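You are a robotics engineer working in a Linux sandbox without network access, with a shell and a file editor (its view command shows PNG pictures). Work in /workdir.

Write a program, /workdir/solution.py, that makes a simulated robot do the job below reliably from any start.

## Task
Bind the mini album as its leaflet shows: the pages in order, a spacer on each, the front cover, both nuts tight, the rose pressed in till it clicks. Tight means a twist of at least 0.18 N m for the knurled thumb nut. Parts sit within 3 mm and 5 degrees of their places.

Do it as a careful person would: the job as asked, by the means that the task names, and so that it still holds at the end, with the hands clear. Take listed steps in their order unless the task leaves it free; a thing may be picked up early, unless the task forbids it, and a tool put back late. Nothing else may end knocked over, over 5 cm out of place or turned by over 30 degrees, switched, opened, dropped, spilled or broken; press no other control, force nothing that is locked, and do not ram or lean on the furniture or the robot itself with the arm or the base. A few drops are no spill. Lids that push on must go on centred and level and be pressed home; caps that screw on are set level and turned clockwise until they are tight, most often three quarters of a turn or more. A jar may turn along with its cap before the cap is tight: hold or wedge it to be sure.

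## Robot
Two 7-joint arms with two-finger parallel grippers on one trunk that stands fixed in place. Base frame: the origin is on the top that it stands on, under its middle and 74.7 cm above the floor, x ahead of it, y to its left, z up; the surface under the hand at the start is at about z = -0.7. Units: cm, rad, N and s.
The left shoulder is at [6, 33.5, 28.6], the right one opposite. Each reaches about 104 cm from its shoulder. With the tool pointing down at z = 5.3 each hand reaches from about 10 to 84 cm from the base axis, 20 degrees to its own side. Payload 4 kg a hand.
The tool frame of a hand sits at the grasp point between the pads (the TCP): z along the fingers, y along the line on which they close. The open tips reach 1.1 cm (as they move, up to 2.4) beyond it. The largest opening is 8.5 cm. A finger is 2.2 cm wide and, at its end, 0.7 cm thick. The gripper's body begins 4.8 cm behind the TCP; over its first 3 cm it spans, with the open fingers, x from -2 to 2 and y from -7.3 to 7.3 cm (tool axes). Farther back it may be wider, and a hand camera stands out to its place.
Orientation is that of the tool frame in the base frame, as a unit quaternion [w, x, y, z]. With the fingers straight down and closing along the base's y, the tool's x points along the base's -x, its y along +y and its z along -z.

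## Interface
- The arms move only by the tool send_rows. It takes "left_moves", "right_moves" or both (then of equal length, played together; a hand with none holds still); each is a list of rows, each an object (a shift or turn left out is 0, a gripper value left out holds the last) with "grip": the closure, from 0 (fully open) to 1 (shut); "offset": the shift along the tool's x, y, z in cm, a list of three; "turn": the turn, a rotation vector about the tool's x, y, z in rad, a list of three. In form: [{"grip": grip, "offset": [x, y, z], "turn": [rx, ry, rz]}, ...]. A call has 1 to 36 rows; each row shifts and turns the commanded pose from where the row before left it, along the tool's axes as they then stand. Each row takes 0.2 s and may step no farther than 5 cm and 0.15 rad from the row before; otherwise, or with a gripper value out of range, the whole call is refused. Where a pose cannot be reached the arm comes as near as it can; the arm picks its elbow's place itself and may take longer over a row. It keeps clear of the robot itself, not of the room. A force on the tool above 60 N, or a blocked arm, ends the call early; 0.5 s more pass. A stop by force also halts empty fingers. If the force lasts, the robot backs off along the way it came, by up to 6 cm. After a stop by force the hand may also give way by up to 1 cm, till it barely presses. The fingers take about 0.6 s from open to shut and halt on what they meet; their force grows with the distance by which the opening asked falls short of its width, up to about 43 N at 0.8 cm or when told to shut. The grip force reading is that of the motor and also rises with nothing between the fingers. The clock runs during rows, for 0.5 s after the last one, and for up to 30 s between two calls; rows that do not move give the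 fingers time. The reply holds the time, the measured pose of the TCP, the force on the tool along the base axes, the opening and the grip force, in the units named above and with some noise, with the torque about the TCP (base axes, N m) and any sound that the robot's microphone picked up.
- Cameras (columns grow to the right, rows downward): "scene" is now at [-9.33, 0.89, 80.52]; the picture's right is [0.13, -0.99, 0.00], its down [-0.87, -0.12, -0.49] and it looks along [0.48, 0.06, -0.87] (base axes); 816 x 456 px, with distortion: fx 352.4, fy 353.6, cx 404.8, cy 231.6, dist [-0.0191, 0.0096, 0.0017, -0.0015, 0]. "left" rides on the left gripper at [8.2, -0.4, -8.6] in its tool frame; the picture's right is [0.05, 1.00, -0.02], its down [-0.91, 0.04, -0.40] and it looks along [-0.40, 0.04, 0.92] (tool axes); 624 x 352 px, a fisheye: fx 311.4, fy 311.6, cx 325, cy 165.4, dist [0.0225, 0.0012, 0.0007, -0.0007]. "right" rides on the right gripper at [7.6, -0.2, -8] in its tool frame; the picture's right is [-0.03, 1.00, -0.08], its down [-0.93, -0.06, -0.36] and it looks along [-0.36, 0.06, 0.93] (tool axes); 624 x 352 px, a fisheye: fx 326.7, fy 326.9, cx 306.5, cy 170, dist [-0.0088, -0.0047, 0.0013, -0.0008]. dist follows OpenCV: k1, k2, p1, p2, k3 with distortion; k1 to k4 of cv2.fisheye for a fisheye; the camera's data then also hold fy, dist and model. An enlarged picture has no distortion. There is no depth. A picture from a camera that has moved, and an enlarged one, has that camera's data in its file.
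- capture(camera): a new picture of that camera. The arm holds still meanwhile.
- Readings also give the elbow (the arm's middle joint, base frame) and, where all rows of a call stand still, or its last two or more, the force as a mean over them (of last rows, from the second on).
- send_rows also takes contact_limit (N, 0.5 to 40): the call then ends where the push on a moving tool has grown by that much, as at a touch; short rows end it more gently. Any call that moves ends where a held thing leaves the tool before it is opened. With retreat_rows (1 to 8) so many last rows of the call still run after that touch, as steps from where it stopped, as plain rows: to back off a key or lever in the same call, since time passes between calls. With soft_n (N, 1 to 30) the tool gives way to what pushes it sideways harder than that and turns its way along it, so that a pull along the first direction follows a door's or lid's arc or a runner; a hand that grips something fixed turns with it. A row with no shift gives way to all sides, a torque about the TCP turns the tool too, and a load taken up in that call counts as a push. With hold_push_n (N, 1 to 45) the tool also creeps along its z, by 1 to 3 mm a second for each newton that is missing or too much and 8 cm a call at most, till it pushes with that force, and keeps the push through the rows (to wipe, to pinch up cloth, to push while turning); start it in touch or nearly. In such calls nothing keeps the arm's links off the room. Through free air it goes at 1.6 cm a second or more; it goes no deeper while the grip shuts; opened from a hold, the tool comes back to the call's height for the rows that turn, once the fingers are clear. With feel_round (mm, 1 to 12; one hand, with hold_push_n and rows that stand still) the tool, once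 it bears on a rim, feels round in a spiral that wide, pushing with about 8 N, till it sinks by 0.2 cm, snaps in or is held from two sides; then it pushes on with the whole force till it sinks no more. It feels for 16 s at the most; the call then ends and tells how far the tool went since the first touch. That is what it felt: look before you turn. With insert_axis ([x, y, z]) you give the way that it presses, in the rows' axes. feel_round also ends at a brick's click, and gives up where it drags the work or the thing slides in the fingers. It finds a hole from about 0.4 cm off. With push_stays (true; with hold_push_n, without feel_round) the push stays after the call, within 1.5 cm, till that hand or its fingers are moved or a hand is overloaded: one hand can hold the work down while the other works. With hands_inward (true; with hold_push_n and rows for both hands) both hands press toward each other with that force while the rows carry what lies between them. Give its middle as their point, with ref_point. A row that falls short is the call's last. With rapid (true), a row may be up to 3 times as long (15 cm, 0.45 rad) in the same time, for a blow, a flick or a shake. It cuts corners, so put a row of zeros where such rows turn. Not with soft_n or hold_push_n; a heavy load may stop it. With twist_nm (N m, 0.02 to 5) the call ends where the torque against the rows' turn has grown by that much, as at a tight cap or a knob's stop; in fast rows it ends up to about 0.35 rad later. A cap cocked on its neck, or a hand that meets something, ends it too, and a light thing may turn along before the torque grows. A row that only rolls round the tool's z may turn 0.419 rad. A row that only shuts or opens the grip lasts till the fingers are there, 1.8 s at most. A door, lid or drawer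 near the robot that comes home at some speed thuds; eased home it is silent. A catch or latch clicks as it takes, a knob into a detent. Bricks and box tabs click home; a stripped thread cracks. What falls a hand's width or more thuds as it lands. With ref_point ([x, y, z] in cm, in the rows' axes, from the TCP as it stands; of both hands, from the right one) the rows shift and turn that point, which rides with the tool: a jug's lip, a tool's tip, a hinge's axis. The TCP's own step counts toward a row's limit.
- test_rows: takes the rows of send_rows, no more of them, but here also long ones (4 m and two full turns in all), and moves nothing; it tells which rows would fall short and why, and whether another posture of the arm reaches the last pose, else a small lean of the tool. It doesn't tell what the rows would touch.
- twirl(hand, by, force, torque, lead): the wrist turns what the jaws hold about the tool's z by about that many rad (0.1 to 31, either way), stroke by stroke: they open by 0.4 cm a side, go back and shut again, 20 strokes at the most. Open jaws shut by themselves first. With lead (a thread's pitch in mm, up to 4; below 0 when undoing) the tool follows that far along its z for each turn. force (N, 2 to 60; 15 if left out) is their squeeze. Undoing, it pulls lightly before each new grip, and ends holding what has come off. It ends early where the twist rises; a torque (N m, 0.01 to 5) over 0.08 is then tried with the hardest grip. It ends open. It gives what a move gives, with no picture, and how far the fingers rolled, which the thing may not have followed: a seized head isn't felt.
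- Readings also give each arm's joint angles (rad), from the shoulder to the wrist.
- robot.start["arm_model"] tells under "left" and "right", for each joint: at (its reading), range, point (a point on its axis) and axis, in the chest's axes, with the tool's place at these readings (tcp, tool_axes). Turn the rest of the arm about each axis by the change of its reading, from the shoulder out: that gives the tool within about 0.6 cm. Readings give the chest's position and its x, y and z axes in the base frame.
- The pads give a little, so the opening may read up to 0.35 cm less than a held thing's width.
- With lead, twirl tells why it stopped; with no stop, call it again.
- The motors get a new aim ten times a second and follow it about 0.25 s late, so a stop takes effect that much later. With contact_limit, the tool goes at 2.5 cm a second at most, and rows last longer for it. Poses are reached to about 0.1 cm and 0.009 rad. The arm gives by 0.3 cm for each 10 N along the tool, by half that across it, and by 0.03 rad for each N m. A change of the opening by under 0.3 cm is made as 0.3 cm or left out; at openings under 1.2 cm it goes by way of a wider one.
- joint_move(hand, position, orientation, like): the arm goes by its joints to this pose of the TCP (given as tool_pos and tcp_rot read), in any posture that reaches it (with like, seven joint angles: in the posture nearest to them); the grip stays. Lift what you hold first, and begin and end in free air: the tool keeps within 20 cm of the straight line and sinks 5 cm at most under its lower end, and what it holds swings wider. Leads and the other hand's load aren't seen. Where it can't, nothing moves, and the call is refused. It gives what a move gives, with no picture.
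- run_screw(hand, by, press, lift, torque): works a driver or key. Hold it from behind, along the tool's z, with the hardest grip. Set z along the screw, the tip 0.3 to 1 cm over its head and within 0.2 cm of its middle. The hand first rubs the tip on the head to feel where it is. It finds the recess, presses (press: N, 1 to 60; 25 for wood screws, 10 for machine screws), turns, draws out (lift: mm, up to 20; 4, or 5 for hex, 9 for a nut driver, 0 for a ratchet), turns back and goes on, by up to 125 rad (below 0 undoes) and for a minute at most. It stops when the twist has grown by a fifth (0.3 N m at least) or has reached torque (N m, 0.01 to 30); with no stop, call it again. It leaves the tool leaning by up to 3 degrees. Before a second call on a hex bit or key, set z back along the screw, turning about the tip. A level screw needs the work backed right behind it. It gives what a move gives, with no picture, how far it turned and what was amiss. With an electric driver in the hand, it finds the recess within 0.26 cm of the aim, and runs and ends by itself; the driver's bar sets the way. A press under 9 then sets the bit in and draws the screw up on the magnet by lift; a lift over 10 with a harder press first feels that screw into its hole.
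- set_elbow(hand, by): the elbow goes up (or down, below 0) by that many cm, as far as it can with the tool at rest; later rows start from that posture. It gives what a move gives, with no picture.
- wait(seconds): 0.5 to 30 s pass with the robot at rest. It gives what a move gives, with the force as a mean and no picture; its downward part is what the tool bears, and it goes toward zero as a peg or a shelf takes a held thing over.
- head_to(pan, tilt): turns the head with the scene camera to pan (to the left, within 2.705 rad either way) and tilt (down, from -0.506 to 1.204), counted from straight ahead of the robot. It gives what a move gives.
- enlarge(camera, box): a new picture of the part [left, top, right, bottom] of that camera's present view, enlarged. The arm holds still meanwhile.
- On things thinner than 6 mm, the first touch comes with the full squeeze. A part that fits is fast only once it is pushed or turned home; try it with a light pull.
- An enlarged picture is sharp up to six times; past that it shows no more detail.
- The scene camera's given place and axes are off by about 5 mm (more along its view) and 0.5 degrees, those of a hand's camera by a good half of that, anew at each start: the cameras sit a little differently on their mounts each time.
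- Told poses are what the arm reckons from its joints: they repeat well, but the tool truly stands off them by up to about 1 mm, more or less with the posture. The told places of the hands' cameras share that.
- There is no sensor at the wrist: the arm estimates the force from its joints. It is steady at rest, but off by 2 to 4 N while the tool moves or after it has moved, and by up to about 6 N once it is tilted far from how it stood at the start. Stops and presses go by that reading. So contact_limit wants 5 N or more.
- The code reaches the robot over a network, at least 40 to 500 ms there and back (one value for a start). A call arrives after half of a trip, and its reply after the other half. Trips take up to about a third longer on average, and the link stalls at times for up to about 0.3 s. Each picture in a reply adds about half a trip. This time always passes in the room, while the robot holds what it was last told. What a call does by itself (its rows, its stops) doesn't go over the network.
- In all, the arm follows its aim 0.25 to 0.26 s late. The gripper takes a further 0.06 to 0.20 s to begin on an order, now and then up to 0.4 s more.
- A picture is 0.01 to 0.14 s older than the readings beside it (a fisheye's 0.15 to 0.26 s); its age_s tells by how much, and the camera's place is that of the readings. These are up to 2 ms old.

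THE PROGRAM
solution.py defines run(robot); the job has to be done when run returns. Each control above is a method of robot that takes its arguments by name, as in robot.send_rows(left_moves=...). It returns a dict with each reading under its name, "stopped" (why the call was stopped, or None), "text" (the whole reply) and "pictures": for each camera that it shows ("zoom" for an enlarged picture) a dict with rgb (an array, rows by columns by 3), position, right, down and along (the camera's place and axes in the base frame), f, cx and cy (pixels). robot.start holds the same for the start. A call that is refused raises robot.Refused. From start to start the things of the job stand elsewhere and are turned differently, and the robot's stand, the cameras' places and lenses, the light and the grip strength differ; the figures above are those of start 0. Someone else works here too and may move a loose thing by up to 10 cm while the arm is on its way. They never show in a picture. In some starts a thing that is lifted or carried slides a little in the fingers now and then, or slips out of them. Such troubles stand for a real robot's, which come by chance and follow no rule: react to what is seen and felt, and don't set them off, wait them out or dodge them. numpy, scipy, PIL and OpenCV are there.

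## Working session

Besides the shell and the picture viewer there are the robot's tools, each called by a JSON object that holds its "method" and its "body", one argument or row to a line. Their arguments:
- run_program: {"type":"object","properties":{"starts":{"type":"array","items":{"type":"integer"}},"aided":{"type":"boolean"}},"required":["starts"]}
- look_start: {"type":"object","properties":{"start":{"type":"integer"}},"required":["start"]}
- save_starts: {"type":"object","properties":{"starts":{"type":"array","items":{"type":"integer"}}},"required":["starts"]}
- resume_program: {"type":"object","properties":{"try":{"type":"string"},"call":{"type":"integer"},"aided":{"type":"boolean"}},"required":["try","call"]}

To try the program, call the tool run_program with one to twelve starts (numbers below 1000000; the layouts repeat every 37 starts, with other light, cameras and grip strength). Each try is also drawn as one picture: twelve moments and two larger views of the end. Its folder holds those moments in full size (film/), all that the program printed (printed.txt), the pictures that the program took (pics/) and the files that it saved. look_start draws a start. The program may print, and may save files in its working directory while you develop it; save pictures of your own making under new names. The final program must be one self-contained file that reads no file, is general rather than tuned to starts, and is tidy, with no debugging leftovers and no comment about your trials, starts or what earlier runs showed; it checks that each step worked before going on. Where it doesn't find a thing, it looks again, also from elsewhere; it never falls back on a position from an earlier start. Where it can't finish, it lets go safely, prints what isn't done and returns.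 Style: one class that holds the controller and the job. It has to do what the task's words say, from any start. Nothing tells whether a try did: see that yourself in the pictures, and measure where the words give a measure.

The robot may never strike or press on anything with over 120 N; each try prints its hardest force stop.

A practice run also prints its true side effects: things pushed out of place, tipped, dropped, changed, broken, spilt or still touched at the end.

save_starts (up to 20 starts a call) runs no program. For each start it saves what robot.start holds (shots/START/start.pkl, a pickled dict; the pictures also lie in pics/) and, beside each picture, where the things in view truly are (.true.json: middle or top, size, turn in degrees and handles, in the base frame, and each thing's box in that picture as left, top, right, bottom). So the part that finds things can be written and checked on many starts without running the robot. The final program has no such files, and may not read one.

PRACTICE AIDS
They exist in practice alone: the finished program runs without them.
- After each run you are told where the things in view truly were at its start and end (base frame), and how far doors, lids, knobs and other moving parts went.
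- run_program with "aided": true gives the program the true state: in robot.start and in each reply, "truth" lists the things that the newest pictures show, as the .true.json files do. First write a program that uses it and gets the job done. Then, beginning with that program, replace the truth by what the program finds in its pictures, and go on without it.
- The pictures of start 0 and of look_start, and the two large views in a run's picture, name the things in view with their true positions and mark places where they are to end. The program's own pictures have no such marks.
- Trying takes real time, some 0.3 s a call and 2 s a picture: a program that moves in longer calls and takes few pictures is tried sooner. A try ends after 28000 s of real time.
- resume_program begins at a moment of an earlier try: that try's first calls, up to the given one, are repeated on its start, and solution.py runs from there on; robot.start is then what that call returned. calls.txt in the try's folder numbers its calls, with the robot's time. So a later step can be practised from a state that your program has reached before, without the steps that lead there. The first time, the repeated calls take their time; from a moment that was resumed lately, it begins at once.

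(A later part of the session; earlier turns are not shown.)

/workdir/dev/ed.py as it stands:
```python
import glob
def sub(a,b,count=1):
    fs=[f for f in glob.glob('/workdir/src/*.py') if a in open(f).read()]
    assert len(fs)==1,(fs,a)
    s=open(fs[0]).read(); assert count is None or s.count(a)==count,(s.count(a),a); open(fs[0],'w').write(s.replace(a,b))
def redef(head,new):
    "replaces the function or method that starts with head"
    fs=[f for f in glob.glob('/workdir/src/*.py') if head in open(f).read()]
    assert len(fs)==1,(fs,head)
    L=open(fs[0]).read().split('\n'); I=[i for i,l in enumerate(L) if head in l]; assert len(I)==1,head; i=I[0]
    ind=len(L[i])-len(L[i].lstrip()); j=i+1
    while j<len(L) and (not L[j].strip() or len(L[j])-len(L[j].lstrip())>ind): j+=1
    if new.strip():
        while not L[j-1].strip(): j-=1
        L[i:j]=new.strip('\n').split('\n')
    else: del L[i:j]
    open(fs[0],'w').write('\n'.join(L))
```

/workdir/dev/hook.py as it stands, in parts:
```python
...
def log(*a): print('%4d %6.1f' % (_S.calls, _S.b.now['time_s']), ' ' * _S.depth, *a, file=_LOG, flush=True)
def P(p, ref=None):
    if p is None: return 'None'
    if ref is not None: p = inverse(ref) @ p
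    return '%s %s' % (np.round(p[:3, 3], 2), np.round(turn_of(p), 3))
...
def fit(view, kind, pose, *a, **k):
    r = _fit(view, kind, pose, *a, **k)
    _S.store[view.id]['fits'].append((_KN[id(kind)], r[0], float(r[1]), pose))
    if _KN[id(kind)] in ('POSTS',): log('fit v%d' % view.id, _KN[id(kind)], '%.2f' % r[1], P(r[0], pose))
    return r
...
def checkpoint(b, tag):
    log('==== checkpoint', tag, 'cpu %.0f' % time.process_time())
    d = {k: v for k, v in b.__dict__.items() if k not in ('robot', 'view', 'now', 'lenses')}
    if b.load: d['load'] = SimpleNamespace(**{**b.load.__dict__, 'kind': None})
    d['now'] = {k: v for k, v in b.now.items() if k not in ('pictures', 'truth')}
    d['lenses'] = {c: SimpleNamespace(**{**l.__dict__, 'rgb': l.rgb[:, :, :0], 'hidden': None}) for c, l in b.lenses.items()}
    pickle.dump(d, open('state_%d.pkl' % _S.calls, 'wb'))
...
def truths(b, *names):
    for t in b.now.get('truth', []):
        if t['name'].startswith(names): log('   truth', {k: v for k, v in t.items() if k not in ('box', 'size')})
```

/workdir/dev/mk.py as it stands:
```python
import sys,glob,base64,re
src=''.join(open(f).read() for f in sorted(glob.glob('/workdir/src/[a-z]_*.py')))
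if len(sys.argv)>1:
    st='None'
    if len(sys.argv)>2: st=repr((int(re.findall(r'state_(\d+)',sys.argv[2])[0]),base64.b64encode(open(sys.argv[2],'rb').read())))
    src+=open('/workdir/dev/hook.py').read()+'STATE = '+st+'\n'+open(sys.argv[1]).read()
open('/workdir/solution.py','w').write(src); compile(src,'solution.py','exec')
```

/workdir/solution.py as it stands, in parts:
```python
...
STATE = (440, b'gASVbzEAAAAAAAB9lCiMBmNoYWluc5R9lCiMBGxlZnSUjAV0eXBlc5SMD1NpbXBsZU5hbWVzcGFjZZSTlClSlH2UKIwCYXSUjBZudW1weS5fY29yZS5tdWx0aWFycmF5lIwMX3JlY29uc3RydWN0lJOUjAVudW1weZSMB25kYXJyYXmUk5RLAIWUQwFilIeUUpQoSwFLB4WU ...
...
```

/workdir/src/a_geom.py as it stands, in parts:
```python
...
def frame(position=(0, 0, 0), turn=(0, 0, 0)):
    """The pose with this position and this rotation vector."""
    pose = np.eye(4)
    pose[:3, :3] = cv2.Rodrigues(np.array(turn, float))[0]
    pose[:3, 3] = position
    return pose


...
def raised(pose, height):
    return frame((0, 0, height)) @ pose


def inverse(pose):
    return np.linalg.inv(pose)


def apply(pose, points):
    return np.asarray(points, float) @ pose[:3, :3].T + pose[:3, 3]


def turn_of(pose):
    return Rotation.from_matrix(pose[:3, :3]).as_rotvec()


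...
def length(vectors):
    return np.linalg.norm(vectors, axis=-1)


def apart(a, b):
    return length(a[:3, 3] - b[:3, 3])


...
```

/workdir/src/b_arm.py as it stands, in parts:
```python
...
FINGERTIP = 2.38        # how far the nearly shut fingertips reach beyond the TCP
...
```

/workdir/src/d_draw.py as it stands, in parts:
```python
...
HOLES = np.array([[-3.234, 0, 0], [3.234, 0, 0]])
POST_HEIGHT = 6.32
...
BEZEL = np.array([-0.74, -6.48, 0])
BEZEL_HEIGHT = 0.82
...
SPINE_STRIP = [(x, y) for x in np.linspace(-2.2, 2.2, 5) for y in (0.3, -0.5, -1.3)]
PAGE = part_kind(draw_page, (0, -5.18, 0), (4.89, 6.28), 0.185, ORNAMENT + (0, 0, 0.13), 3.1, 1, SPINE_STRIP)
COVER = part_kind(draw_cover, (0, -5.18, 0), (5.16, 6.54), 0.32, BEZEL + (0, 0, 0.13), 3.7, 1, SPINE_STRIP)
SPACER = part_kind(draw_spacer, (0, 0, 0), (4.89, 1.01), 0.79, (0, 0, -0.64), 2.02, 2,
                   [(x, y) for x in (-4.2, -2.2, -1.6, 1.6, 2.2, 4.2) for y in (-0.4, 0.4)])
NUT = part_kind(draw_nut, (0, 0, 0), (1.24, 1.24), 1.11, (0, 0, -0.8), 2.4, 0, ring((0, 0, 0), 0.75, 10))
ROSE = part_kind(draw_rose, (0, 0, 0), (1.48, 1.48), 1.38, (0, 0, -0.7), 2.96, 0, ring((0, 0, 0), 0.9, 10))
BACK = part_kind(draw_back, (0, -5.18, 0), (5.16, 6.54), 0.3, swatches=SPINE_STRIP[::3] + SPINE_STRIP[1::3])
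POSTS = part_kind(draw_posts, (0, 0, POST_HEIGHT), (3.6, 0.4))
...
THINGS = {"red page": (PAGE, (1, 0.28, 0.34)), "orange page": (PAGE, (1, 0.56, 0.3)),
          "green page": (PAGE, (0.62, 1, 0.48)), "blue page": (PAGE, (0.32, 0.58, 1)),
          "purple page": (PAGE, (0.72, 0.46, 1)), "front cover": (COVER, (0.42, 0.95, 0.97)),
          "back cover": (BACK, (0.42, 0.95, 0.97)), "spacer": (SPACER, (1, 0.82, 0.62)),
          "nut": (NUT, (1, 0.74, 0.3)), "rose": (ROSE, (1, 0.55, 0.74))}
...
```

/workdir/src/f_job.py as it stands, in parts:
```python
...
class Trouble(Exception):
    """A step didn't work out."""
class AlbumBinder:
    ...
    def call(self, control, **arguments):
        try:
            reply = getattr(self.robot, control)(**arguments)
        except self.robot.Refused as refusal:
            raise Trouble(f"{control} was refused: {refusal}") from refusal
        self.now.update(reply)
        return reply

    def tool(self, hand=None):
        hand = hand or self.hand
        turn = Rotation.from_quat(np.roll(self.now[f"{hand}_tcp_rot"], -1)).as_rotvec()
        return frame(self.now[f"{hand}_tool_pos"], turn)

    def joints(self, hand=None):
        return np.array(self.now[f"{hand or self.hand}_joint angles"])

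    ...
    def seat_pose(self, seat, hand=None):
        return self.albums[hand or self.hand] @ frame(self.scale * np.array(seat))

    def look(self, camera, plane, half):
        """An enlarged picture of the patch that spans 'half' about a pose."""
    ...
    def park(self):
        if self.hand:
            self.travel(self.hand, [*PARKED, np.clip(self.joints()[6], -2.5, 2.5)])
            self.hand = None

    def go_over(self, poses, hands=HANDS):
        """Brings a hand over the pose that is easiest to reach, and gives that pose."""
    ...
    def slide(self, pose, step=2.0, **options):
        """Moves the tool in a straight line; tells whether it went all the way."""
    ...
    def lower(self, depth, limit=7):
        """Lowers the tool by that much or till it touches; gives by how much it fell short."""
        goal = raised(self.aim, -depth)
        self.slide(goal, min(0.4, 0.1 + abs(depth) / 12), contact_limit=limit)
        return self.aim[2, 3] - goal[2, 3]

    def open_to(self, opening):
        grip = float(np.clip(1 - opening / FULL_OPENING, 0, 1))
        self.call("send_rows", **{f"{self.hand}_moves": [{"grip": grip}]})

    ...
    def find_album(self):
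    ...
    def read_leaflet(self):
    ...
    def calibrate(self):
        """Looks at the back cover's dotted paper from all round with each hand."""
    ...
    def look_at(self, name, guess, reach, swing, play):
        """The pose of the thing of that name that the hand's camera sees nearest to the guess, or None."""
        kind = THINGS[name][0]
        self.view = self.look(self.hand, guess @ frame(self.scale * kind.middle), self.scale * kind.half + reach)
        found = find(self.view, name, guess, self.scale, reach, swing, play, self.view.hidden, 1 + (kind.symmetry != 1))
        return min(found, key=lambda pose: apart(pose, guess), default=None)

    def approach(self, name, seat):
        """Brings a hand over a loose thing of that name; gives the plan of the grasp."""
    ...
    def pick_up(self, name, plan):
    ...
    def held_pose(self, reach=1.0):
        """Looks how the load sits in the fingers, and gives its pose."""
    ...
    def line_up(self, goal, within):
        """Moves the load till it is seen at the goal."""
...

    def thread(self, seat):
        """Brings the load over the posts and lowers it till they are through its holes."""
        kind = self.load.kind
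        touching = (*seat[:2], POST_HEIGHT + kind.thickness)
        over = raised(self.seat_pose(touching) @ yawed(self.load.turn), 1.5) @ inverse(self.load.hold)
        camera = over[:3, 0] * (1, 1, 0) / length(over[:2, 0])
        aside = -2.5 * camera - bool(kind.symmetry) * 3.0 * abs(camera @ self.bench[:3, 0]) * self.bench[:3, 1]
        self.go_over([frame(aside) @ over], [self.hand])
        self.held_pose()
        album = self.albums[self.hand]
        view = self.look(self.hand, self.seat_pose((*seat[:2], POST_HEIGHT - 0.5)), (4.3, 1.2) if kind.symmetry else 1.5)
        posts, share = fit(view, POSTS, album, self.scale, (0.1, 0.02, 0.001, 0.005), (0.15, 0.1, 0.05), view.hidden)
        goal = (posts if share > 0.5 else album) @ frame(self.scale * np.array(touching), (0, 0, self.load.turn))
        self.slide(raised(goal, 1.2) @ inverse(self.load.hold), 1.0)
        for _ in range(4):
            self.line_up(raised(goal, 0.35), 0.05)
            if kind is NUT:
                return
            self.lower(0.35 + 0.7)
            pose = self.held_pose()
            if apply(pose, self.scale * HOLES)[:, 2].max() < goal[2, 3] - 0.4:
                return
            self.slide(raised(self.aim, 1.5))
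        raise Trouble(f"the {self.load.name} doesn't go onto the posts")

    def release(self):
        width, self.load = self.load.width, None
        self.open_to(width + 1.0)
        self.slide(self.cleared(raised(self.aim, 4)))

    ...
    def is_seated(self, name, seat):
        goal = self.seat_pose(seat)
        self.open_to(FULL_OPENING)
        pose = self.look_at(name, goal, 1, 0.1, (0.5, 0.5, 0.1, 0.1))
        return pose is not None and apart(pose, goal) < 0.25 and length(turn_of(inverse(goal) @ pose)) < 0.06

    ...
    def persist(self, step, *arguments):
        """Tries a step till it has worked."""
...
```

View /workdir/dev/a.png

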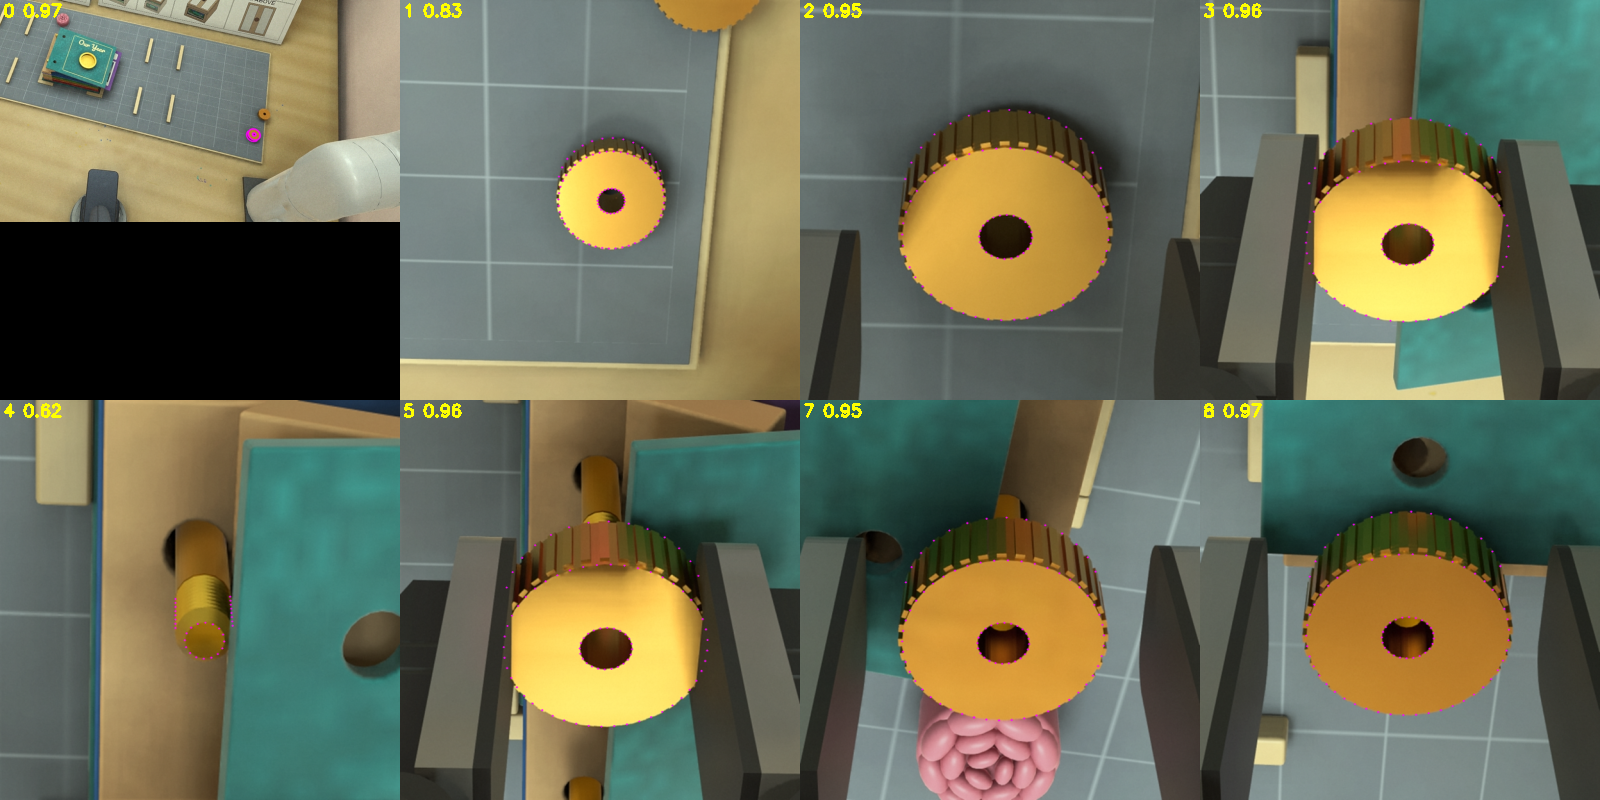

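```bash
cd /workdir && python3 - <<'E'
exec(open('/workdir/dev/ed.py').read())
redef("    def thread(",'''
    def carry_beside(self, goal):
        """Brings the load above and a little beyond its goal, so that the camera sees both."""
        over = raised(goal, 1.5) @ inverse(self.load.hold)
        camera = over[:3, 0] * (1, 1, 0) / length(over[:2, 0])
        aside = -3 * camera - bool(self.load.kind.symmetry) * 3 * abs(camera @ self.bench[:3, 0]) * self.bench[:3, 1]
        self.go_over([frame(aside) @ over], [self.hand])
        self.held_pose()

    def thread(self, seat):
        """Brings the load over the posts and lowers it till they are through its holes."""
        kind, album = self.load.kind, self.albums[self.hand]
        on_tips = frame(self.scale * np.array((*seat[:2], POST_HEIGHT + kind.thickness)), (0, 0, self.load.turn))
        self.carry_beside(album @ on_tips)
        view = self.look(self.hand, self.seat_pose((*seat[:2], POST_HEIGHT - 0.5)), (4.3, 1.2) if kind.symmetry else 3)
        posts, share = fit(view, POSTS, album, self.scale, (0.1, 0.02, 0.001, 0.005), (0.15, 0.1, 0.05), view.hidden)
        goal = (posts if share > 0.5 else album) @ on_tips
        self.slide(raised(goal, 1.2) @ inverse(self.load.hold), 1.0)
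        for _ in range(4):
            self.line_up(raised(goal, 0.35), 0.05)
            if kind is NUT:
                return
            self.lower(0.35 + 0.7)
            pose = self.held_pose()
            if apply(pose, self.scale * HOLES)[:, 2].max() < goal[2, 3] - 0.4:
                return
            self.slide(raised(self.aim, 1.5))
        raise Trouble(f"the {self.load.name} doesn't go onto the posts")
''')
sub("1.38, (0, 0, -0.7), 2.96","1.38, (0, 0, -0.55), 2.96")
sub("(4.89, 6.28), 0.185,","(4.89, 6.28), 0.2,")
sub("(4.89, 1.01), 0.79,","(4.89, 1.01), 0.8,")
sub("apart(pose, goal) < 0.25 and length(turn_of(inverse(goal) @ pose)) < 0.06","apart(pose, goal) < 0.35 and length(turn_of(inverse(goal) @ pose)) < 0.08")
E
cat > dev/e1.py <<'E'
def experiment(b):
    if STATE is None:
        b.find_album(); b.order=b.read_leaflet(); b.calibrate(); b.k=0
    names=[n for p in b.order for n in (p,'spacer')]+['front cover']
    tops=np.cumsum([THINGS[n][0].thickness for n in names])
    def nut(x):
        seat=(x,0,tops[-1]+1.11)
        b.pick_up('nut',b.approach('nut',seat)); b.thread(seat)
        b.lower((b.tool()@b.load.hold-b.seat_pose(seat))[2,3],7); b.held_pose(); truths(b,'knurl')
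        checkpoint(b,'on post')
        h=b.hand
        for by in (3,6.28,12.6,25,25):
            z=b.tool()[2,3]
            r=b.call('twirl',hand=h,by=by,force=20,torque=0.3,lead=1.0); b.aim=b.tool()
            log('twirl',by,'dz %.3f'%(b.tool()[2,3]-z),b.joints(),r[h+'_ft_torque'])
            b.look_at('nut',b.tool()@b.load.hold,1,0,(0.3,0.3,0.01,0.001)); truths(b,'knurl','album front')
            if 'twist' in r['text']: break
        checkpoint(b,'tight')
        b.release()
    def rose():
        seat=(*BEZEL[:2],tops[-1]+BEZEL_HEIGHT+ROSE.thickness)
        b.pick_up('rose',b.approach('rose',seat)); h=b.hand
        b.carry_beside(b.seat_pose(seat))
        cover=b.look_at('front cover',b.seat_pose((0,0,tops[-1])),1,0.05,(0.3,0.3,0.05,0.05))
        goal=cover@frame(b.scale*(BEZEL+(0,0,BEZEL_HEIGHT+ROSE.thickness)))
        b.line_up(raised(goal,0.3),0.03); truths(b,'resin','album front')
        checkpoint(b,'over bezel')
        b.lower(1.0,7); log('sunk',(goal-b.tool()@b.load.hold)[2,3]); b.look(h,goal,3); truths(b,'resin','album front')
        r=b.call('send_rows',**{h+'_moves':[{}]*5},hold_push_n=45,feel_round=3); b.aim=b.tool()
        log('sunk',(goal-b.tool()@b.load.hold)[2,3]); b.look(h,goal,3); truths(b,'resin','album front')
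        b.release()
        b.open_to(0); b.slide(raised(b.aim,-2)); b.lower(2,7); log('tips',P(b.tool()@frame((0,0,FINGERTIP)),cover))
        r=b.call('send_rows',**{h+'_moves':[{}]*15},hold_push_n=45); b.aim=b.tool(); log('tips',P(b.tool()@frame((0,0,FINGERTIP)),cover),r[h+'_ft_force'])
        b.slide(raised(b.aim,5)); b.open_to(8.5); b.look(h,goal,9); truths(b,'resin','album front')
    for b.k in range(b.k,14):
        checkpoint(b,b.k)
        if b.k<11: b.persist(b.lay_in,names[b.k],(0,0,tops[b.k])); log('seated',b.is_seated(names[b.k],(0,0,tops[b.k])))
        elif b.k<13: b.persist(nut,HOLES[b.k-11][0])
        else: b.persist(rose)
    checkpoint(b,'end'); b.park()
E
python3 dev/mk.py dev/e1.py
```

```text
(no output)
```

{"method": "run_program", "body": {
  "starts": [3,5,9,1],
  "aided": true
}}

```text
start 3: the program ran to its end; ended at 1091 s after 618 calls; force stops 0; side effects: none; picture: runs/013_start3/film.png
truly, at the start (base frame, cm): red album page middle [21.6, 27.5, 1.1], turned -81.0 degrees; spine spacer middle [44.5, -34.3, 0.3], turned 97.0 degrees; orange album page middle [36.9, 14.0, 1.1], turned -81.0 degrees; spine spacer middle [44.7, -39.0, 0.3], turned 92.0 degrees; green album page middle [42.7, -21.7, 1.1], turned -81.0 degrees; spine spacer middle [44.9, -44.2, 0.3], turned 98.0 degrees; blue album page middle [34.4, 29.6, 1.1], turned -81.0 degrees; spine spacer middle [31.7, -34.8, 0.3], turned 99.0 degrees; purple album page middle [24.1, 11.9, 1.1], turned -81.0 degrees; spine spacer middle [32.0, -39.7, 0.3], turned 104.0 degrees; album front cover middle [28.7, -24.5, 1.2], turned -71.0 degrees; knurled thumb nut middle [35.5, -47.4, 0.5], turned 44.0 degrees; knurled thumb nut middle [31.0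, -45.7, 0.5], turned 77.0 degrees; resin rose middle [41.5, 3.0, 0.8], turned -81.0 degrees; album leaflet middle [54.6, 23.0, 12.9], turned -81.0 degrees; light box leaflet middle [63.3, -22.8, 12.9], turned -81.0 degrees
truly, at the end (base frame, cm): red album page middle [31.7, -5.2, 0.7], turned -81.0 degrees; spine spacer middle [30.8, -0.1, 3.8], turned 100.0 degrees; orange album page middle [31.6, -5.2, 1.7], turned -81.0 degrees; spine spacer middle [30.8, -0.1, 2.8], turned 99.0 degrees; green album page middle [31.6, -5.2, 2.7], turned -81.0 degrees; spine spacer middle [30.8, -0.1, 4.8], turned 100.0 degrees; blue album page middle [31.7, -5.3, 3.7], turned -81.0 degrees; spine spacer middle [30.8, -0.1, 0.8], turned 99.0 degrees; purple album page middle [31.7, -5.2, 4.6], turned -80.0 degrees; spine spacer middle [30.9, -0.1, 1.8], turned 99.0 degrees; album front cover middle [31.7, -5.3, 5.8], turned -80.0 degrees; knurled thumb nut middle [34.0, 0.4, 6.3], turned 42.0 degrees; knurled thumb nut middle [27.6, -0.6, 6.0], turned -124.0 degrees; resin rose middle [31.1, -6.7, 6.6], turned -79.0 degrees; album leaflet middle [54.6, 23.0, 12.9], turned -81.0 degrees
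Trying again: the spacer is no longer where it was
Trying again: the rose doesn't sit in the fingers as it should

start 5: the program ran to its end; ended at 1096 s after 640 calls; force stops 0; side effects: none; picture: runs/013_start5/film.png
truly, at the start (base frame, cm): red album page middle [26.6, 43.5, 2.0], turned -94.0 degrees; spine spacer middle [35.5, -23.8, 1.1], turned -94.0 degrees; orange album page middle [39.2, 25.9, 2.0], turned -94.0 degrees; spine spacer middle [34.7, -27.9, 1.1], turned 86.0 degrees; green album page middle [36.6, -12.5, 2.0], turned -94.0 degrees; spine spacer middle [33.9, -33.6, 1.1], turned -98.0 degrees; blue album page middle [40.3, 42.6, 2.0], turned -94.0 degrees; spine spacer middle [20.0, -21.2, 1.1], turned -91.0 degrees; purple album page middle [25.4, 26.8, 2.0], turned -94.0 degrees; spine spacer middle [21.7, -27.3, 1.1], turned 60.0 degrees; album front cover middle [22.8, -11.5, 2.1], turned -94.0 degrees; knurled thumb nut middle [21.4, -35.3, 1.3], turned -136.0 degrees; knurled thumb nut middle [18.1, -32.9, 1.3], turned -140.0 degrees; resin rose middle [41.3, 13.4, 1.7], turned -94.0 degrees; light box leaflet middle [56.0, -17.1, 13.4], turned -94.0 degrees; album leaflet middle [58.6, 29.0, 13.4], turned -93.0 degrees
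truly, at the end (base frame, cm): red album page middle [29.0, 7.3, 1.6], turned -94.0 degrees; spine spacer middle [29.5, 12.8, 2.7], turned -94.0 degrees; orange album page middle [29.0, 7.2, 2.6], turned -94.0 degrees; spine spacer middle [29.4, 12.7, 4.8], turned 86.0 degrees; green album page middle [29.1, 7.3, 3.6], turned -94.0 degrees; spine spacer middle [29.5, 12.8, 5.9], turned -93.0 degrees; blue album page middle [29.0, 7.3, 4.6], turned -94.0 degrees; spine spacer middle [29.5, 12.8, 1.7], turned -94.0 degrees; purple album page middle [29.2, 7.2, 5.7], turned -93.0 degrees; spine spacer middle [29.4, 12.7, 3.8], turned 86.0 degrees; album front cover middle [29.2, 7.2, 6.9], turned -93.0 degrees; knurled thumb nut middle [26.0, 13.0, 7.5], turned 73.0 degrees; knurled thumb nut middle [32.9, 12.5, 7.2], turned -118.0 degrees; resin rose middle [28.3, 5.9, 7.9], turned -99.0 degrees
Trying again: the spacer is no longer where it was
Trying again: the nut has slipped out of the fingers

start 9: the program ran to its end; ended at 1323 s after 610 calls; force stops 0; side effects: none; picture: runs/013_start9/film.png
truly, at the start (base frame, cm): red album page middle [20.1, 50.4, 1.9], turned -81.0 degrees; spine spacer middle [43.4, -8.8, 1.1], turned 94.0 degrees; orange album page middle [35.5, 36.7, 1.9], turned -81.0 degrees; spine spacer middle [45.1, -16.0, 1.1], turned -70.0 degrees; green album page middle [41.2, 0.4, 1.9], turned -81.0 degrees; spine spacer middle [45.3, -21.8, 1.1], turned 82.0 degrees; blue album page middle [33.1, 52.5, 1.9], turned -81.0 degrees; spine spacer middle [28.0, -14.5, 1.1], turned -86.0 degrees; purple album page middle [22.5, 34.6, 1.9], turned -81.0 degrees; spine spacer middle [31.5, -17.6, 1.1],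 turned 97.0 degrees; album front cover middle [28.2, -1.6, 2.0], turned -81.0 degrees; knurled thumb nut middle [36.1, -23.0, 1.2], turned 19.0 degrees; knurled thumb nut middle [29.6, -22.0, 1.2], turned -65.0 degrees; resin rose middle [40.1, 25.5, 1.6], turned -81.0 degrees; album leaflet middle [54.7, 43.8, 12.3], turned -81.0 degrees; light box leaflet middle [61.6, -0.6, 12.3], turned -81.0 degrees
truly, at the end (base frame, cm): red album page middle [30.1, 17.3, 1.5], turned -81.0 degrees; spine spacer middle [29.3, 22.5, 1.6], turned 99.0 degrees; orange album page middle [30.1, 17.2, 2.5], turned -81.0 degrees; spine spacer middle [29.3, 22.4, 5.6], turned -81.0 degrees; green album page middle [30.1, 17.2, 3.5], turned -81.0 degrees; spine spacer middle [29.3, 22.5, 2.6], turned 99.0 degrees; blue album page middle [30.1, 17.2, 4.5], turned -81.0 degrees; spine spacer middle [29.3, 22.4, 3.6], turned -81.0 degrees; purple album page middle [30.2, 17.2, 5.5], turned -81.0 degrees; spine spacer middle [29.3, 22.4, 4.6], turned 99.0 degrees; album front cover middle [30.1, 17.2, 6.6], turned -81.0 degrees; knurled thumb nut middle [26.0, 22.0, 6.9], turned 127.0 degrees; knurled thumb nut middle [32.5, 23.0, 6.9], turned 4.0 degrees; resin rose middle [29.6, 15.8, 7.4], turned -81.0 degrees

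start 1: the program crashed; ended at 1114 s after 808 calls; force stops 0; side effects: none; picture: runs/013_start1/film.png
truly, at the start (base frame, cm): red album page middle [32.3, 15.4, 1.3], turned -102.0 degrees; spine spacer middle [31.9, -50.7, 0.4], turned 100.0 degrees; orange album page middle [42.0, -3.2, 1.2], turned -102.0 degrees; spine spacer middle [30.8, -55.8, 0.4], turned 78.0 degrees; green album page middle [34.3, -39.5, 1.3], turned -102.0 degrees; spine spacer middle [31.3, -59.9, 0.4], turned 81.0 degrees; blue album page middle [45.3, 12.6, 1.3], turned -102.0 degrees; spine spacer middle [19.5, -49.1, 0.4], turned 70.0 degrees; purple album page middle [28.9, -0.4, 1.3], turned -102.0 degrees; spine spacer middle [15.7, -53.0, 0.4], turned 70.0 degrees; album front cover middle [21.3, -36.7, 1.3], turned -102.0 degrees; knurled thumb nut middle [21.5, -57.9, 0.6], turned -34.0 degrees; knurled thumb nut middle [13.5, -56.6, 0.6], turned -37.0 degrees; resin rose middle [42.3, -15.4, 0.9], turned -102.0 degrees; album leaflet middle [61.8, -2.9, 13.1], turned -101.0 degrees; album work board middle [31.6, -20.0, 0.0], turned -102.0 degrees
truly, at the end (base frame, cm): red album page middle [29.7, -19.6, 0.8], turned -102.0 degrees; spine spacer middle [30.9, -14.4, 0.9], turned -102.0 degrees; orange album page middle [29.8, -19.7, 1.8], turned -102.0 degrees; spine spacer middle [30.8, -14.4, 2.0], turned 78.0 degrees; green album page middle [29.8, -19.6, 2.8], turned -102.0 degrees; blue album page middle [29.8, -19.6, 3.8], turned -102.0 degrees; purple album page middle [29.7, -19.6, 4.8], turned -102.0 degrees; album front cover middle [29.8, -19.6, 6.0], turned -102.0 degrees; knurled thumb nut middle [21.5, -57.9, 0.6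], turned -34.0 degrees; knurled thumb nut middle [13.5, -56.6, 0.6], turned -37.0 degrees; resin rose middle [42.3, -15.4, 0.9], turned -102.0 degrees; album leaflet middle [61.8, -2.9, 13.1], turned -101.0 degrees
Trying again: the spacer has slipped out of the fingers
Trying again: the blue page has slipped out of the fingers
Trying again: no nut is to be seen
Trying again: no nut is to be seen
Trying again: no nut is to be seen
Trying again: no nut is to be seen
Trying again: no nut is to be seen
Trying again: no nut is to be seen
Traceback (most recent call last):
  File "solution.py", line 1059, in run
    try: experiment(binder(robot, STATE))
         ~~~~~~~~~~^^^^^^^^^^^^^^^^^^^^^^
  File "solution.py", line 1102, in experiment
    elif b.k<13: b.persist(nut,HOLES[b.k-11][0])
                 ~~~~~~~~~^^^^^^^^^^^^^^^^^^^^^^
  File "solution.py", line 993, in persist
    raise Trouble(reason)
<run_path>.Trouble: no nut is to be seen
```

```bash
cd /workdir; cat > dev/lg.sh <<'E'
#!/bin/bash
# compact log filter
sed -E "s/the force on the tool changed by as much as was asked.*got\"/TOUCH/; s/\{'name': '//; s/'centre'://; s/'foot_top_z'/z/; s/ +/ /g; s/'//g; s/; the commanded pose is now the measured one//; s/knurled thumb //; s/album front //; s/\[ /[/g" | cut -c1-${1:-230}
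E
chmod +x dev/lg.sh; sed -n '/checkpoint 11 /,$p' runs/013_start3/log.txt | grep -v "31.0, -45.7\|35.5, -47.4" | dev/lg.sh 300
```

```text
 453 593.5 ==== checkpoint 11 cpu 31
 456 597.8 plan 2 right cost 4.2 side 5.50 lean 0.00 turn 0.00 [-0.466 0.263 -0. 2.321 0.002 0.559 -0.16 ] [30.63 -45.33 1.3 ] [-0. 0.001 0.16 ]
 460 604.4 look_at v116 nut [0.86] [0.32 -0.46 -0.26] [0.001 0. 0. ] | album: [-7.04 -45.11 0.82] [0.001 0.002 0. ]
 464 608.2 look_at v117 nut [0.93] [-0.01 0.04 -0.03] [0.001 0. 0. ] | album: [-7.05 -45.06 0.79] [0.002 0.002 0. ]
 466 611.2 lower 1.20 short 0.00 [-1.8, -0.5, 2.4] err [0.054 0.056 0.049]
 467 612.4 shut 2.32 51.1 [-1.8, -0.5, 2.4]
 471 621.2 look_at v118 nut [0.97, 0.18] [0.05 0. 0.01] [0.009 0.004 -0. ] | album: [-5.31 2.12 9.75] [0.013 0.004 0. ]
 473 622.5 fit v119 POSTS 0.97 [-0.06 -0.02 0. ] [-0. 0. 0.]
 477 625.9 look_at v120 nut [0.95, 0.15] [0. 0.04 0.01] [0.004 0.001 -0. ] | album: [-3.28 0.01 7.77] [0.005 0.002 0.002]
 478 628.3 send_rows ["stopped in row 7 (right hand): TOUCH] [-0.9, 0.0, 1.8]
 478 628.3 lower 1.33 short 0.37 [-0.9, 0.0, 1.8] err [0. 0. 0.]
 480 629.4 look_at v121 nut [0.96, 0.2] [-0. -0.02 0.01] [0.003 0.002 -0. ] | album: [-3.32 -0.02 6.8 ] [0.004 0.006 0.002]
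 480 629.4 truth nut, [27.5, -0.6, 6.6], yaw: 77.0, tilt: 0, z: [6.0, 7.1]}
 480 629.4 ==== checkpoint on post cpu 32
 481 647.0 twirl [fingers rolled: 3.002, strokes: 3] [-1.8, 1.6, 1.0]
 481 647.0 twirl 3 dz 0.020 [1.33 0.543 0.48 2.019 -0.387 0.674 -2.14 ] [-0.21, -0.15, 0.18]
 483 648.1 look_at v122 nut [0.93, 0.24] [0.02 0.07 -0.04] [-0.007 -0.004 0. ] | album: [-3.32 0. 6.78] [0.005 -0.001 -0.911]
 483 648.1 truth cover, [31.6, -5.3, 5.8], yaw: -81.0, tilt: 2, z: [5.0, 6.6]}
 483 648.1 truth nut, [27.5, -0.6, 6.5], yaw: -96.0, tilt: 0, z: [6.0, 7.1]}
 484 679.4 twirl [fingers rolled: 6.283, strokes: 3] [-0.2, -0.2, 0.3]
 484 679.4 twirl 6.28 dz -0.080 [1.323 0.55 0.485 2.011 -0.407 0.689 -2.117] [0.04, 0.01, 0.17]
 486 680.5 look_at v123 nut [0.94, 0.22] [0.04 -0.02 -0.04] [-0.003 -0.009 0. ] | album: [-3.31 -0.01 6.71] [0.001 0.004 -0.913]
 486 680.5 truth cover, [31.5, -5.3, 5.8], yaw: -81.0, tilt: 2, z: [5.0, 6.6]}
 486 680.5 truth nut, [27.5, -0.6, 6.4], yaw: -96.0, tilt: 0, z: [5.9, 7.0]}
 487 738.7 twirl [fingers rolled: 12.601, strokes: 5] [-0.9, 0.4, 1.9]
 487 738.7 twirl 12.6 dz 0.080 [1.365 0.56 0.548 2.011 -0.452 0.707 -2.11 ] [-0.05, -0.04, 0.14]
 489 739.8 look_at v124 nut [0.85] [-0.01 0.09 -0.31] [-0.003 -0.007 0. ] | album: [-3.23 -0. 6.52] [0. 0.007 -0.951]
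 489 739.8 truth cover, [31.6, -5.3, 5.8], yaw: -81.0, tilt: 2, z: [5.0, 6.5]}
 489 739.8 truth nut, [27.6, -0.6, 6.2], yaw: -97.0, tilt: 0, z: [5.7, 6.8]}
 490 810.2 twirl [fingers rolled: 13.247, strokes: 6, stopped: the twist at the wrist rose to the torque asked for] [-0.3, -0.1, 1.9]
 490 810.2 twirl 25 dz -0.030 [1.33 0.545 0.49 2.021 -0.412 0.67 -1.993] [0.05, -0.24, 0.24]
 492 811.3 look_at v125 nut [0.94, 0.21] [-0.01 -0.01 -0.5 ] [-0.009 -0.005 0. ] | album: [-3.22 0.07 6.31] [0.009 0.002 -0.792]
 492 811.3 truth cover, [31.7, -5.2, 5.8], yaw: -81.0, tilt: 1, z: [5.1, 6.6]}
 492 811.3 truth nut, [27.6, -0.6, 6.0], yaw: -128.0, tilt: 0, z: [5.5, 6.6]}
 492 811.3 ==== checkpoint tight cpu 32
 494 813.8 ==== checkpoint 12 cpu 32
 497 818.3 plan 1 right cost 3.8 side 2.36 lean 0.00 turn 1.57 [0.27 0.475 0.977 2.201 -0.589 0.75 -2.661] [35.26 -47.27 0.87] [-0.001 -0. 0.16 ]
 501 824.6 look_at v127 nut [0.84] [0.19 -0.18 0.2 ] [0.001 0. -0.001] | album: [-2.91 -47.49 0.85] [0. -0. -0.001]
 505 828.5 look_at v128 nut [0.92] [0.01 0. -0.05] [-0. -0.001 0. ] | album: [-2.89 -47.49 0.8 ] [-0. -0.002 -0.001]
 507 831.4 lower 1.20 short 0.00 [-1.6, 0.4, 2.0] err [0.036 -0.033 -0.037]
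 508 832.6 shut 2.37 50.6 [-1.5, 0.5, 2.3]
 512 839.4 look_at v129 nut [0.9, 0.23] [-0.02 0.04 -0.03] [0.005 0. -0. ] | album: [5.33 2.1 9.85] [0.004 0.009 1.575]
 514 840.7 fit v130 POSTS 0.91 [0.03 0. 0. ] [-0. -0. 0.]
 518 844.1 look_at v131 nut [0.92, 0.18] [0.03 -0.04 -0. ] [-0.001 -0.003 -0. ] | album: [3.25 -0.01 7.76] [-0. -0.006 1.572]
 519 846.4 send_rows ["stopped in row 7 (right hand): TOUCH] [-2.2, 0.1, 2.7]
 519 846.4 lower 1.32 short 0.42 [-2.2, 0.1, 2.7] err [0. 0. 0.]
 521 847.5 look_at v132 nut [0.97, 0.19] [0.05 0. -0.01] [0.001 0. -0. ] | album: [3.27 0.05 6.84] [0.001 -0.003 1.572]
 521 847.5 truth nut, [34.0, 0.5, 6.6], yaw: 134.0, tilt: 0, z: [6.0, 7.1]}
 521 847.5 truth nut, [27.6, -0.6, 6.0], yaw: -128.0, tilt: 0, z: [5.5, 6.6]}
 521 847.5 ==== checkpoint on post cpu 33
 522 871.0 twirl [fingers rolled: 3.002, strokes: 3] [-1.4, 0.3, 1.7]
 522 871.0 twirl 3 dz -0.050 [1.36 0.663 0.71 1.887 -0.574 0.792 -2.405] [-0.05, -0.25, 0.21]
 524 872.1 look_at v133 nut [0.97, 0.23, 0.29] [0.05 -0.1 -0.02] [0.009 -0.004 0. ] | album: [3.3 0.04 6.78] [-0.006 -0.001 1.705]
 524 872.1 truth cover, [31.7, -5.2, 5.8], yaw: -80.0, tilt: 1, z: [5.1, 6.5]}
 524 872.1 truth nut, [34.0, 0.5, 6.5], yaw: -38.0, tilt: 0, z: [6.0, 7.1]}
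 524 872.1 truth nut, [27.6, -0.6, 6.0], yaw: -128.0, tilt: 0, z: [5.5, 6.6]}
 525 903.4 twirl [fingers rolled: 6.283, strokes: 3] [-0.9, 0.3, 0.7]
 525 903.4 twirl 6.28 dz -0.050 [1.379 0.672 0.723 1.88 -0.569 0.796 -2.417] [0.01, -0.21, 0.21]
 527 904.4 look_at v134 nut [0.92, 0.3, 0.23] [0.01 -0.03 -0.03] [0.011 -0.01 0. ] | album: [3.23 0.09 6.71] [-0.014 0.002 1.709]
 527 904.4 truth cover, [31.6, -5.2, 5.8], yaw: -80.0, tilt: 1, z: [5.1, 6.5]}
 527 904.4 truth nut, [33.9, 0.5, 6.4], yaw: -38.0, tilt: 0, z: [5.9, 7.0]}
 527 904.4 truth nut, [27.5, -0.5, 6.0], yaw: -128.0, tilt: 0, z: [5.5, 6.6]}
 528 976.1 twirl [fingers rolled: 11.135, strokes: 5, stopped: the grip shut on nothing] [-1.5, -0.6, 1.7]
 528 976.1 twirl 12.6 dz 0.620 [0.925 0.564 0.037 1.876 0.019 0.681 -0.651] [0.06, -0.31, 0.29]
 530 977.2 look_at v135 nut [] None | album: None
 530 977.2 truth cover, [31.7, -5.3, 5.8], yaw: -80.0, tilt: 1, z: [5.1, 6.5]}
 530 977.2 truth nut, [34.0, 0.4, 6.3], yaw: 44.0, tilt: 0, z: [5.7, 6.8]}
 530 977.2 truth nut, [27.6, -0.6, 6.0], yaw: -127.0, tilt: 0, z: [5.5, 6.6]}
 531 979.4 twirl [fingers rolled: 0.0, strokes: 0, stopped: the jaws are shut, and hold nothing] [-1.6, -0.4, 1.7]
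 531 979.4 twirl 25 dz 0.000 [0.925 0.564 0.037 1.876 0.019 0.681 -0.649] [0.04, -0.32, 0.29]
 533 980.5 look_at v136 nut [] None | album: None
 533 980.5 truth cover, [31.7, -5.3, 5.8], yaw: -80.0, tilt: 1, z: [5.1, 6.5]}
 533 980.5 truth nut, [34.0, 0.4, 6.3], yaw: 44.0, tilt: 0, z: [5.7, 6.8]}
 533 980.5 truth nut, [27.6, -0.6, 6.0], yaw: -127.0, tilt: 0, z: [5.5, 6.6]}
 534 982.7 twirl [fingers rolled: 0.0, strokes: 0, stopped: the jaws are shut, and hold nothing] [-1.5, -0.4, 1.8]
 534 982.7 twirl 25 dz 0.000 [0.925 0.564 0.037 1.876 0.019 0.681 -0.649] [0.06, -0.31, 0.29]
 536 983.8 look_at v137 nut [] None | album: None
 536 983.8 truth cover, [31.7, -5.3, 5.8], yaw: -80.0, tilt: 1, z: [5.1, 6.5]}
 536 983.8 truth nut, [34.0, 0.4, 6.3], yaw: 44.0, tilt: 0, z: [5.7, 6.8]}
 536 983.8 truth nut, [27.6, -0.6, 6.0], yaw: -127.0, tilt: 0, z: [5.5, 6.6]}
 536 983.8 ==== checkpoint tight cpu 34
 538 986.1 ==== checkpoint 13 cpu 34
 541 990.3 plan 1 left cost 3.5 side 1.57 lean 0.00 turn 0.00 [0.705 0.588 0.007 1.716 -0.003 0.837 -2.506] [41.7 2.79 1.1 ] [0.001 -0.002 0.238]
 545 996.1 look_at v139 rose [0.88] [-0.05 0.12 0.27] [-0.001 0. 0. ] | album: [11.16 1.3 1.19] [-0.001 -0.001 0.078]
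 549 999.9 look_at v140 rose [0.87] [-0.02 0.05 -0. ] [-0.001 0.002 -0. ] | album: [11.14 1.35 1.19] [-0.002 0. 0.078]
 551 1002.8 lower 1.20 short 0.00 [1.1, -1.0, 0.8] err [-0.001 -0.012 -0.005]
 552 1003.9 shut 2.97 50.5 [1.1, -0.9, 1.0]
 556 1009.3 look_at v141 rose [0.83] [0.02 -0.03 -0. ] [-0.004 -0.001 0. ] | album: [-0.69 -9.5 9.61] [-0.004 0.002 0.005]
 558 1010.6 look_at v142 front cover [0.79] [0.02 -0.03 0. ] [-0.004 -0.021 0.013] | album: [0.02 -0.03 5.33] [-0.004 -0.021 0.013]
 561 1013.2 look_at v143 rose [0.74] None | album: None
 564 1021.4 lower 8.46 short 0.00 [-0.4, -2.2, -1.1] err [0.029 0.011 0.077]
 568 1027.2 plan 1 left cost 3.6 side 1.57 lean 0.00 turn 0.00 [0.698 0.592 0.004 1.709 -0.002 0.84 -2.417] [41.97 2.82 0.75] [-0. -0.001 0.153]
 572 1033.3 look_at v145 rose [0.87] [-0.31 0.15 0.62] [-0.002 -0.001 -0.001] | album: [11.19 1.33 1.19] [-0.002 -0.002 -0.008]
 576 1037.1 look_at v146 rose [0.84] [-0.01 0.02 -0. ] [-0.001 0.001 -0. ] | album: [11.18 1.35 1.18] [-0.003 -0.001 -0.008]
 578 1040.0 lower 1.20 short 0.00 [0.8, -1.4, -1.0] err [-0.012 -0.029 0.009]
 579 1041.2 shut 2.97 51.4 [0.8, -1.4, -0.4]
 583 1046.5 look_at v147 rose [0.78] [0.01 0. 0.01] [-0.002 0.005 -0. ] | album: [-0.74 -9.49 9.52] [-0.002 0.007 0.002]
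 585 1047.8 look_at v148 front cover [0.78] [0.01 -0.01 -0.01] [-0.004 -0.021 0.013] | album: [0.01 -0.01 5.32] [-0.004 -0.021 0.013]
 588 1050.5 look_at v149 rose [0.75] [-0.01 0.01 0. ] [-0.001 -0.001 0. ] | album: [-0.76 -6.47 7.85] [-0.007 -0.02 0.011]
 591 1052.5 look_at v150 rose [0.78] [-0.01 -0.01 0.01] [-0. 0.002 -0. ] | album: [-0.66 -6.53 7.83] [-0.007 -0.018 0.019]
 594 1054.5 look_at v151 rose [0.82] [0. -0.01 0.02] [-0. 0.003 -0. ] | album: [-0.65 -6.53 7.83] [0.001 -0.018 0.008]
 597 1056.5 look_at v152 rose [0.75] [0. 0.04 -0. ] [-0.003 0.001 -0. ] | album: [-0.73 -6.47 7.85] [-0.005 -0.026 0.016]
 600 1058.6 look_at v153 rose [0.78] [-0.01 -0.01 0.01] [-0. 0.001 -0. ] | album: [-0.68 -6.54 7.85] [-0.009 -0.018 0.009]
 601 1059.5 truth cover, [31.7, -5.2, 5.8], yaw: -80.0, tilt: 1, z: [5.1, 6.5]}
 601 1059.5 truth resin rose, [31.2, -6.5, 7.5], yaw: -80.0, tilt: 2, z: [6.5, 8.4]}
 601 1059.5 ==== checkpoint over bezel cpu 36
 602 1061.3 lower 1.00 short 0.00 [0.2, -0.2, 6.4] err [0.003 -0.062 0.277]
 602 1061.3 sunk 0.47751310307900496
 604 1062.4 truth cover, [31.7, -5.2, 5.8], yaw: -80.0, tilt: 2, z: [5.0, 6.5]}
 604 1062.4 truth resin rose, [31.2, -6.7, 6.7], yaw: -80.0, tilt: 2, z: [5.7, 7.6]}
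 605 1072.7 send_rows [the left tool went since the first touch: [-0.18, 0.1, -0.13], heard: snap, stopped in row 5 (left hand): it sank and bears again, or is held from two sides] [-1.6, -0.1, 4.1]
 605 1072.7 sunk 0.60836873575398
 607 1073.8 truth cover, [31.6, -5.2, 5.8], yaw: -80.0, tilt: 2, z: [5.0, 6.5]}
 607 1073.8 truth resin rose, [31.0, -6.6, 6.6], yaw: -79.0, tilt: 2, z: [5.6, 7.5]}
 610 1077.1 shut 0.0 40.8 [1.1, -2.2, 0.8]
 612 1079.8 send_rows ["stopped in row 7 (left hand): TOUCH] [0.1, -1.1, 2.8]
 612 1079.8 lower 2.00 short 0.96 [0.1, -1.1, 2.8] err [0. 0. 0.]
 612 1079.8 tips [-0.84 -6.55 2.05] [2.189 2.222 0.001]
 613 1083.4 tips [-0.73 -6.72 1.93] [2.188 2.221 0.001] [-6.0, 8.4, 46.0]
 617 1087.1 truth cover, [31.7, -5.3, 5.8], yaw: -80.0, tilt: 1, z: [5.0, 6.5]}
 617 1087.1 truth resin rose, [31.1, -6.7, 6.6], yaw: -79.0, tilt: 1, z: [5.7, 7.6]}
 617 1087.1 ==== checkpoint end cpu 36
```

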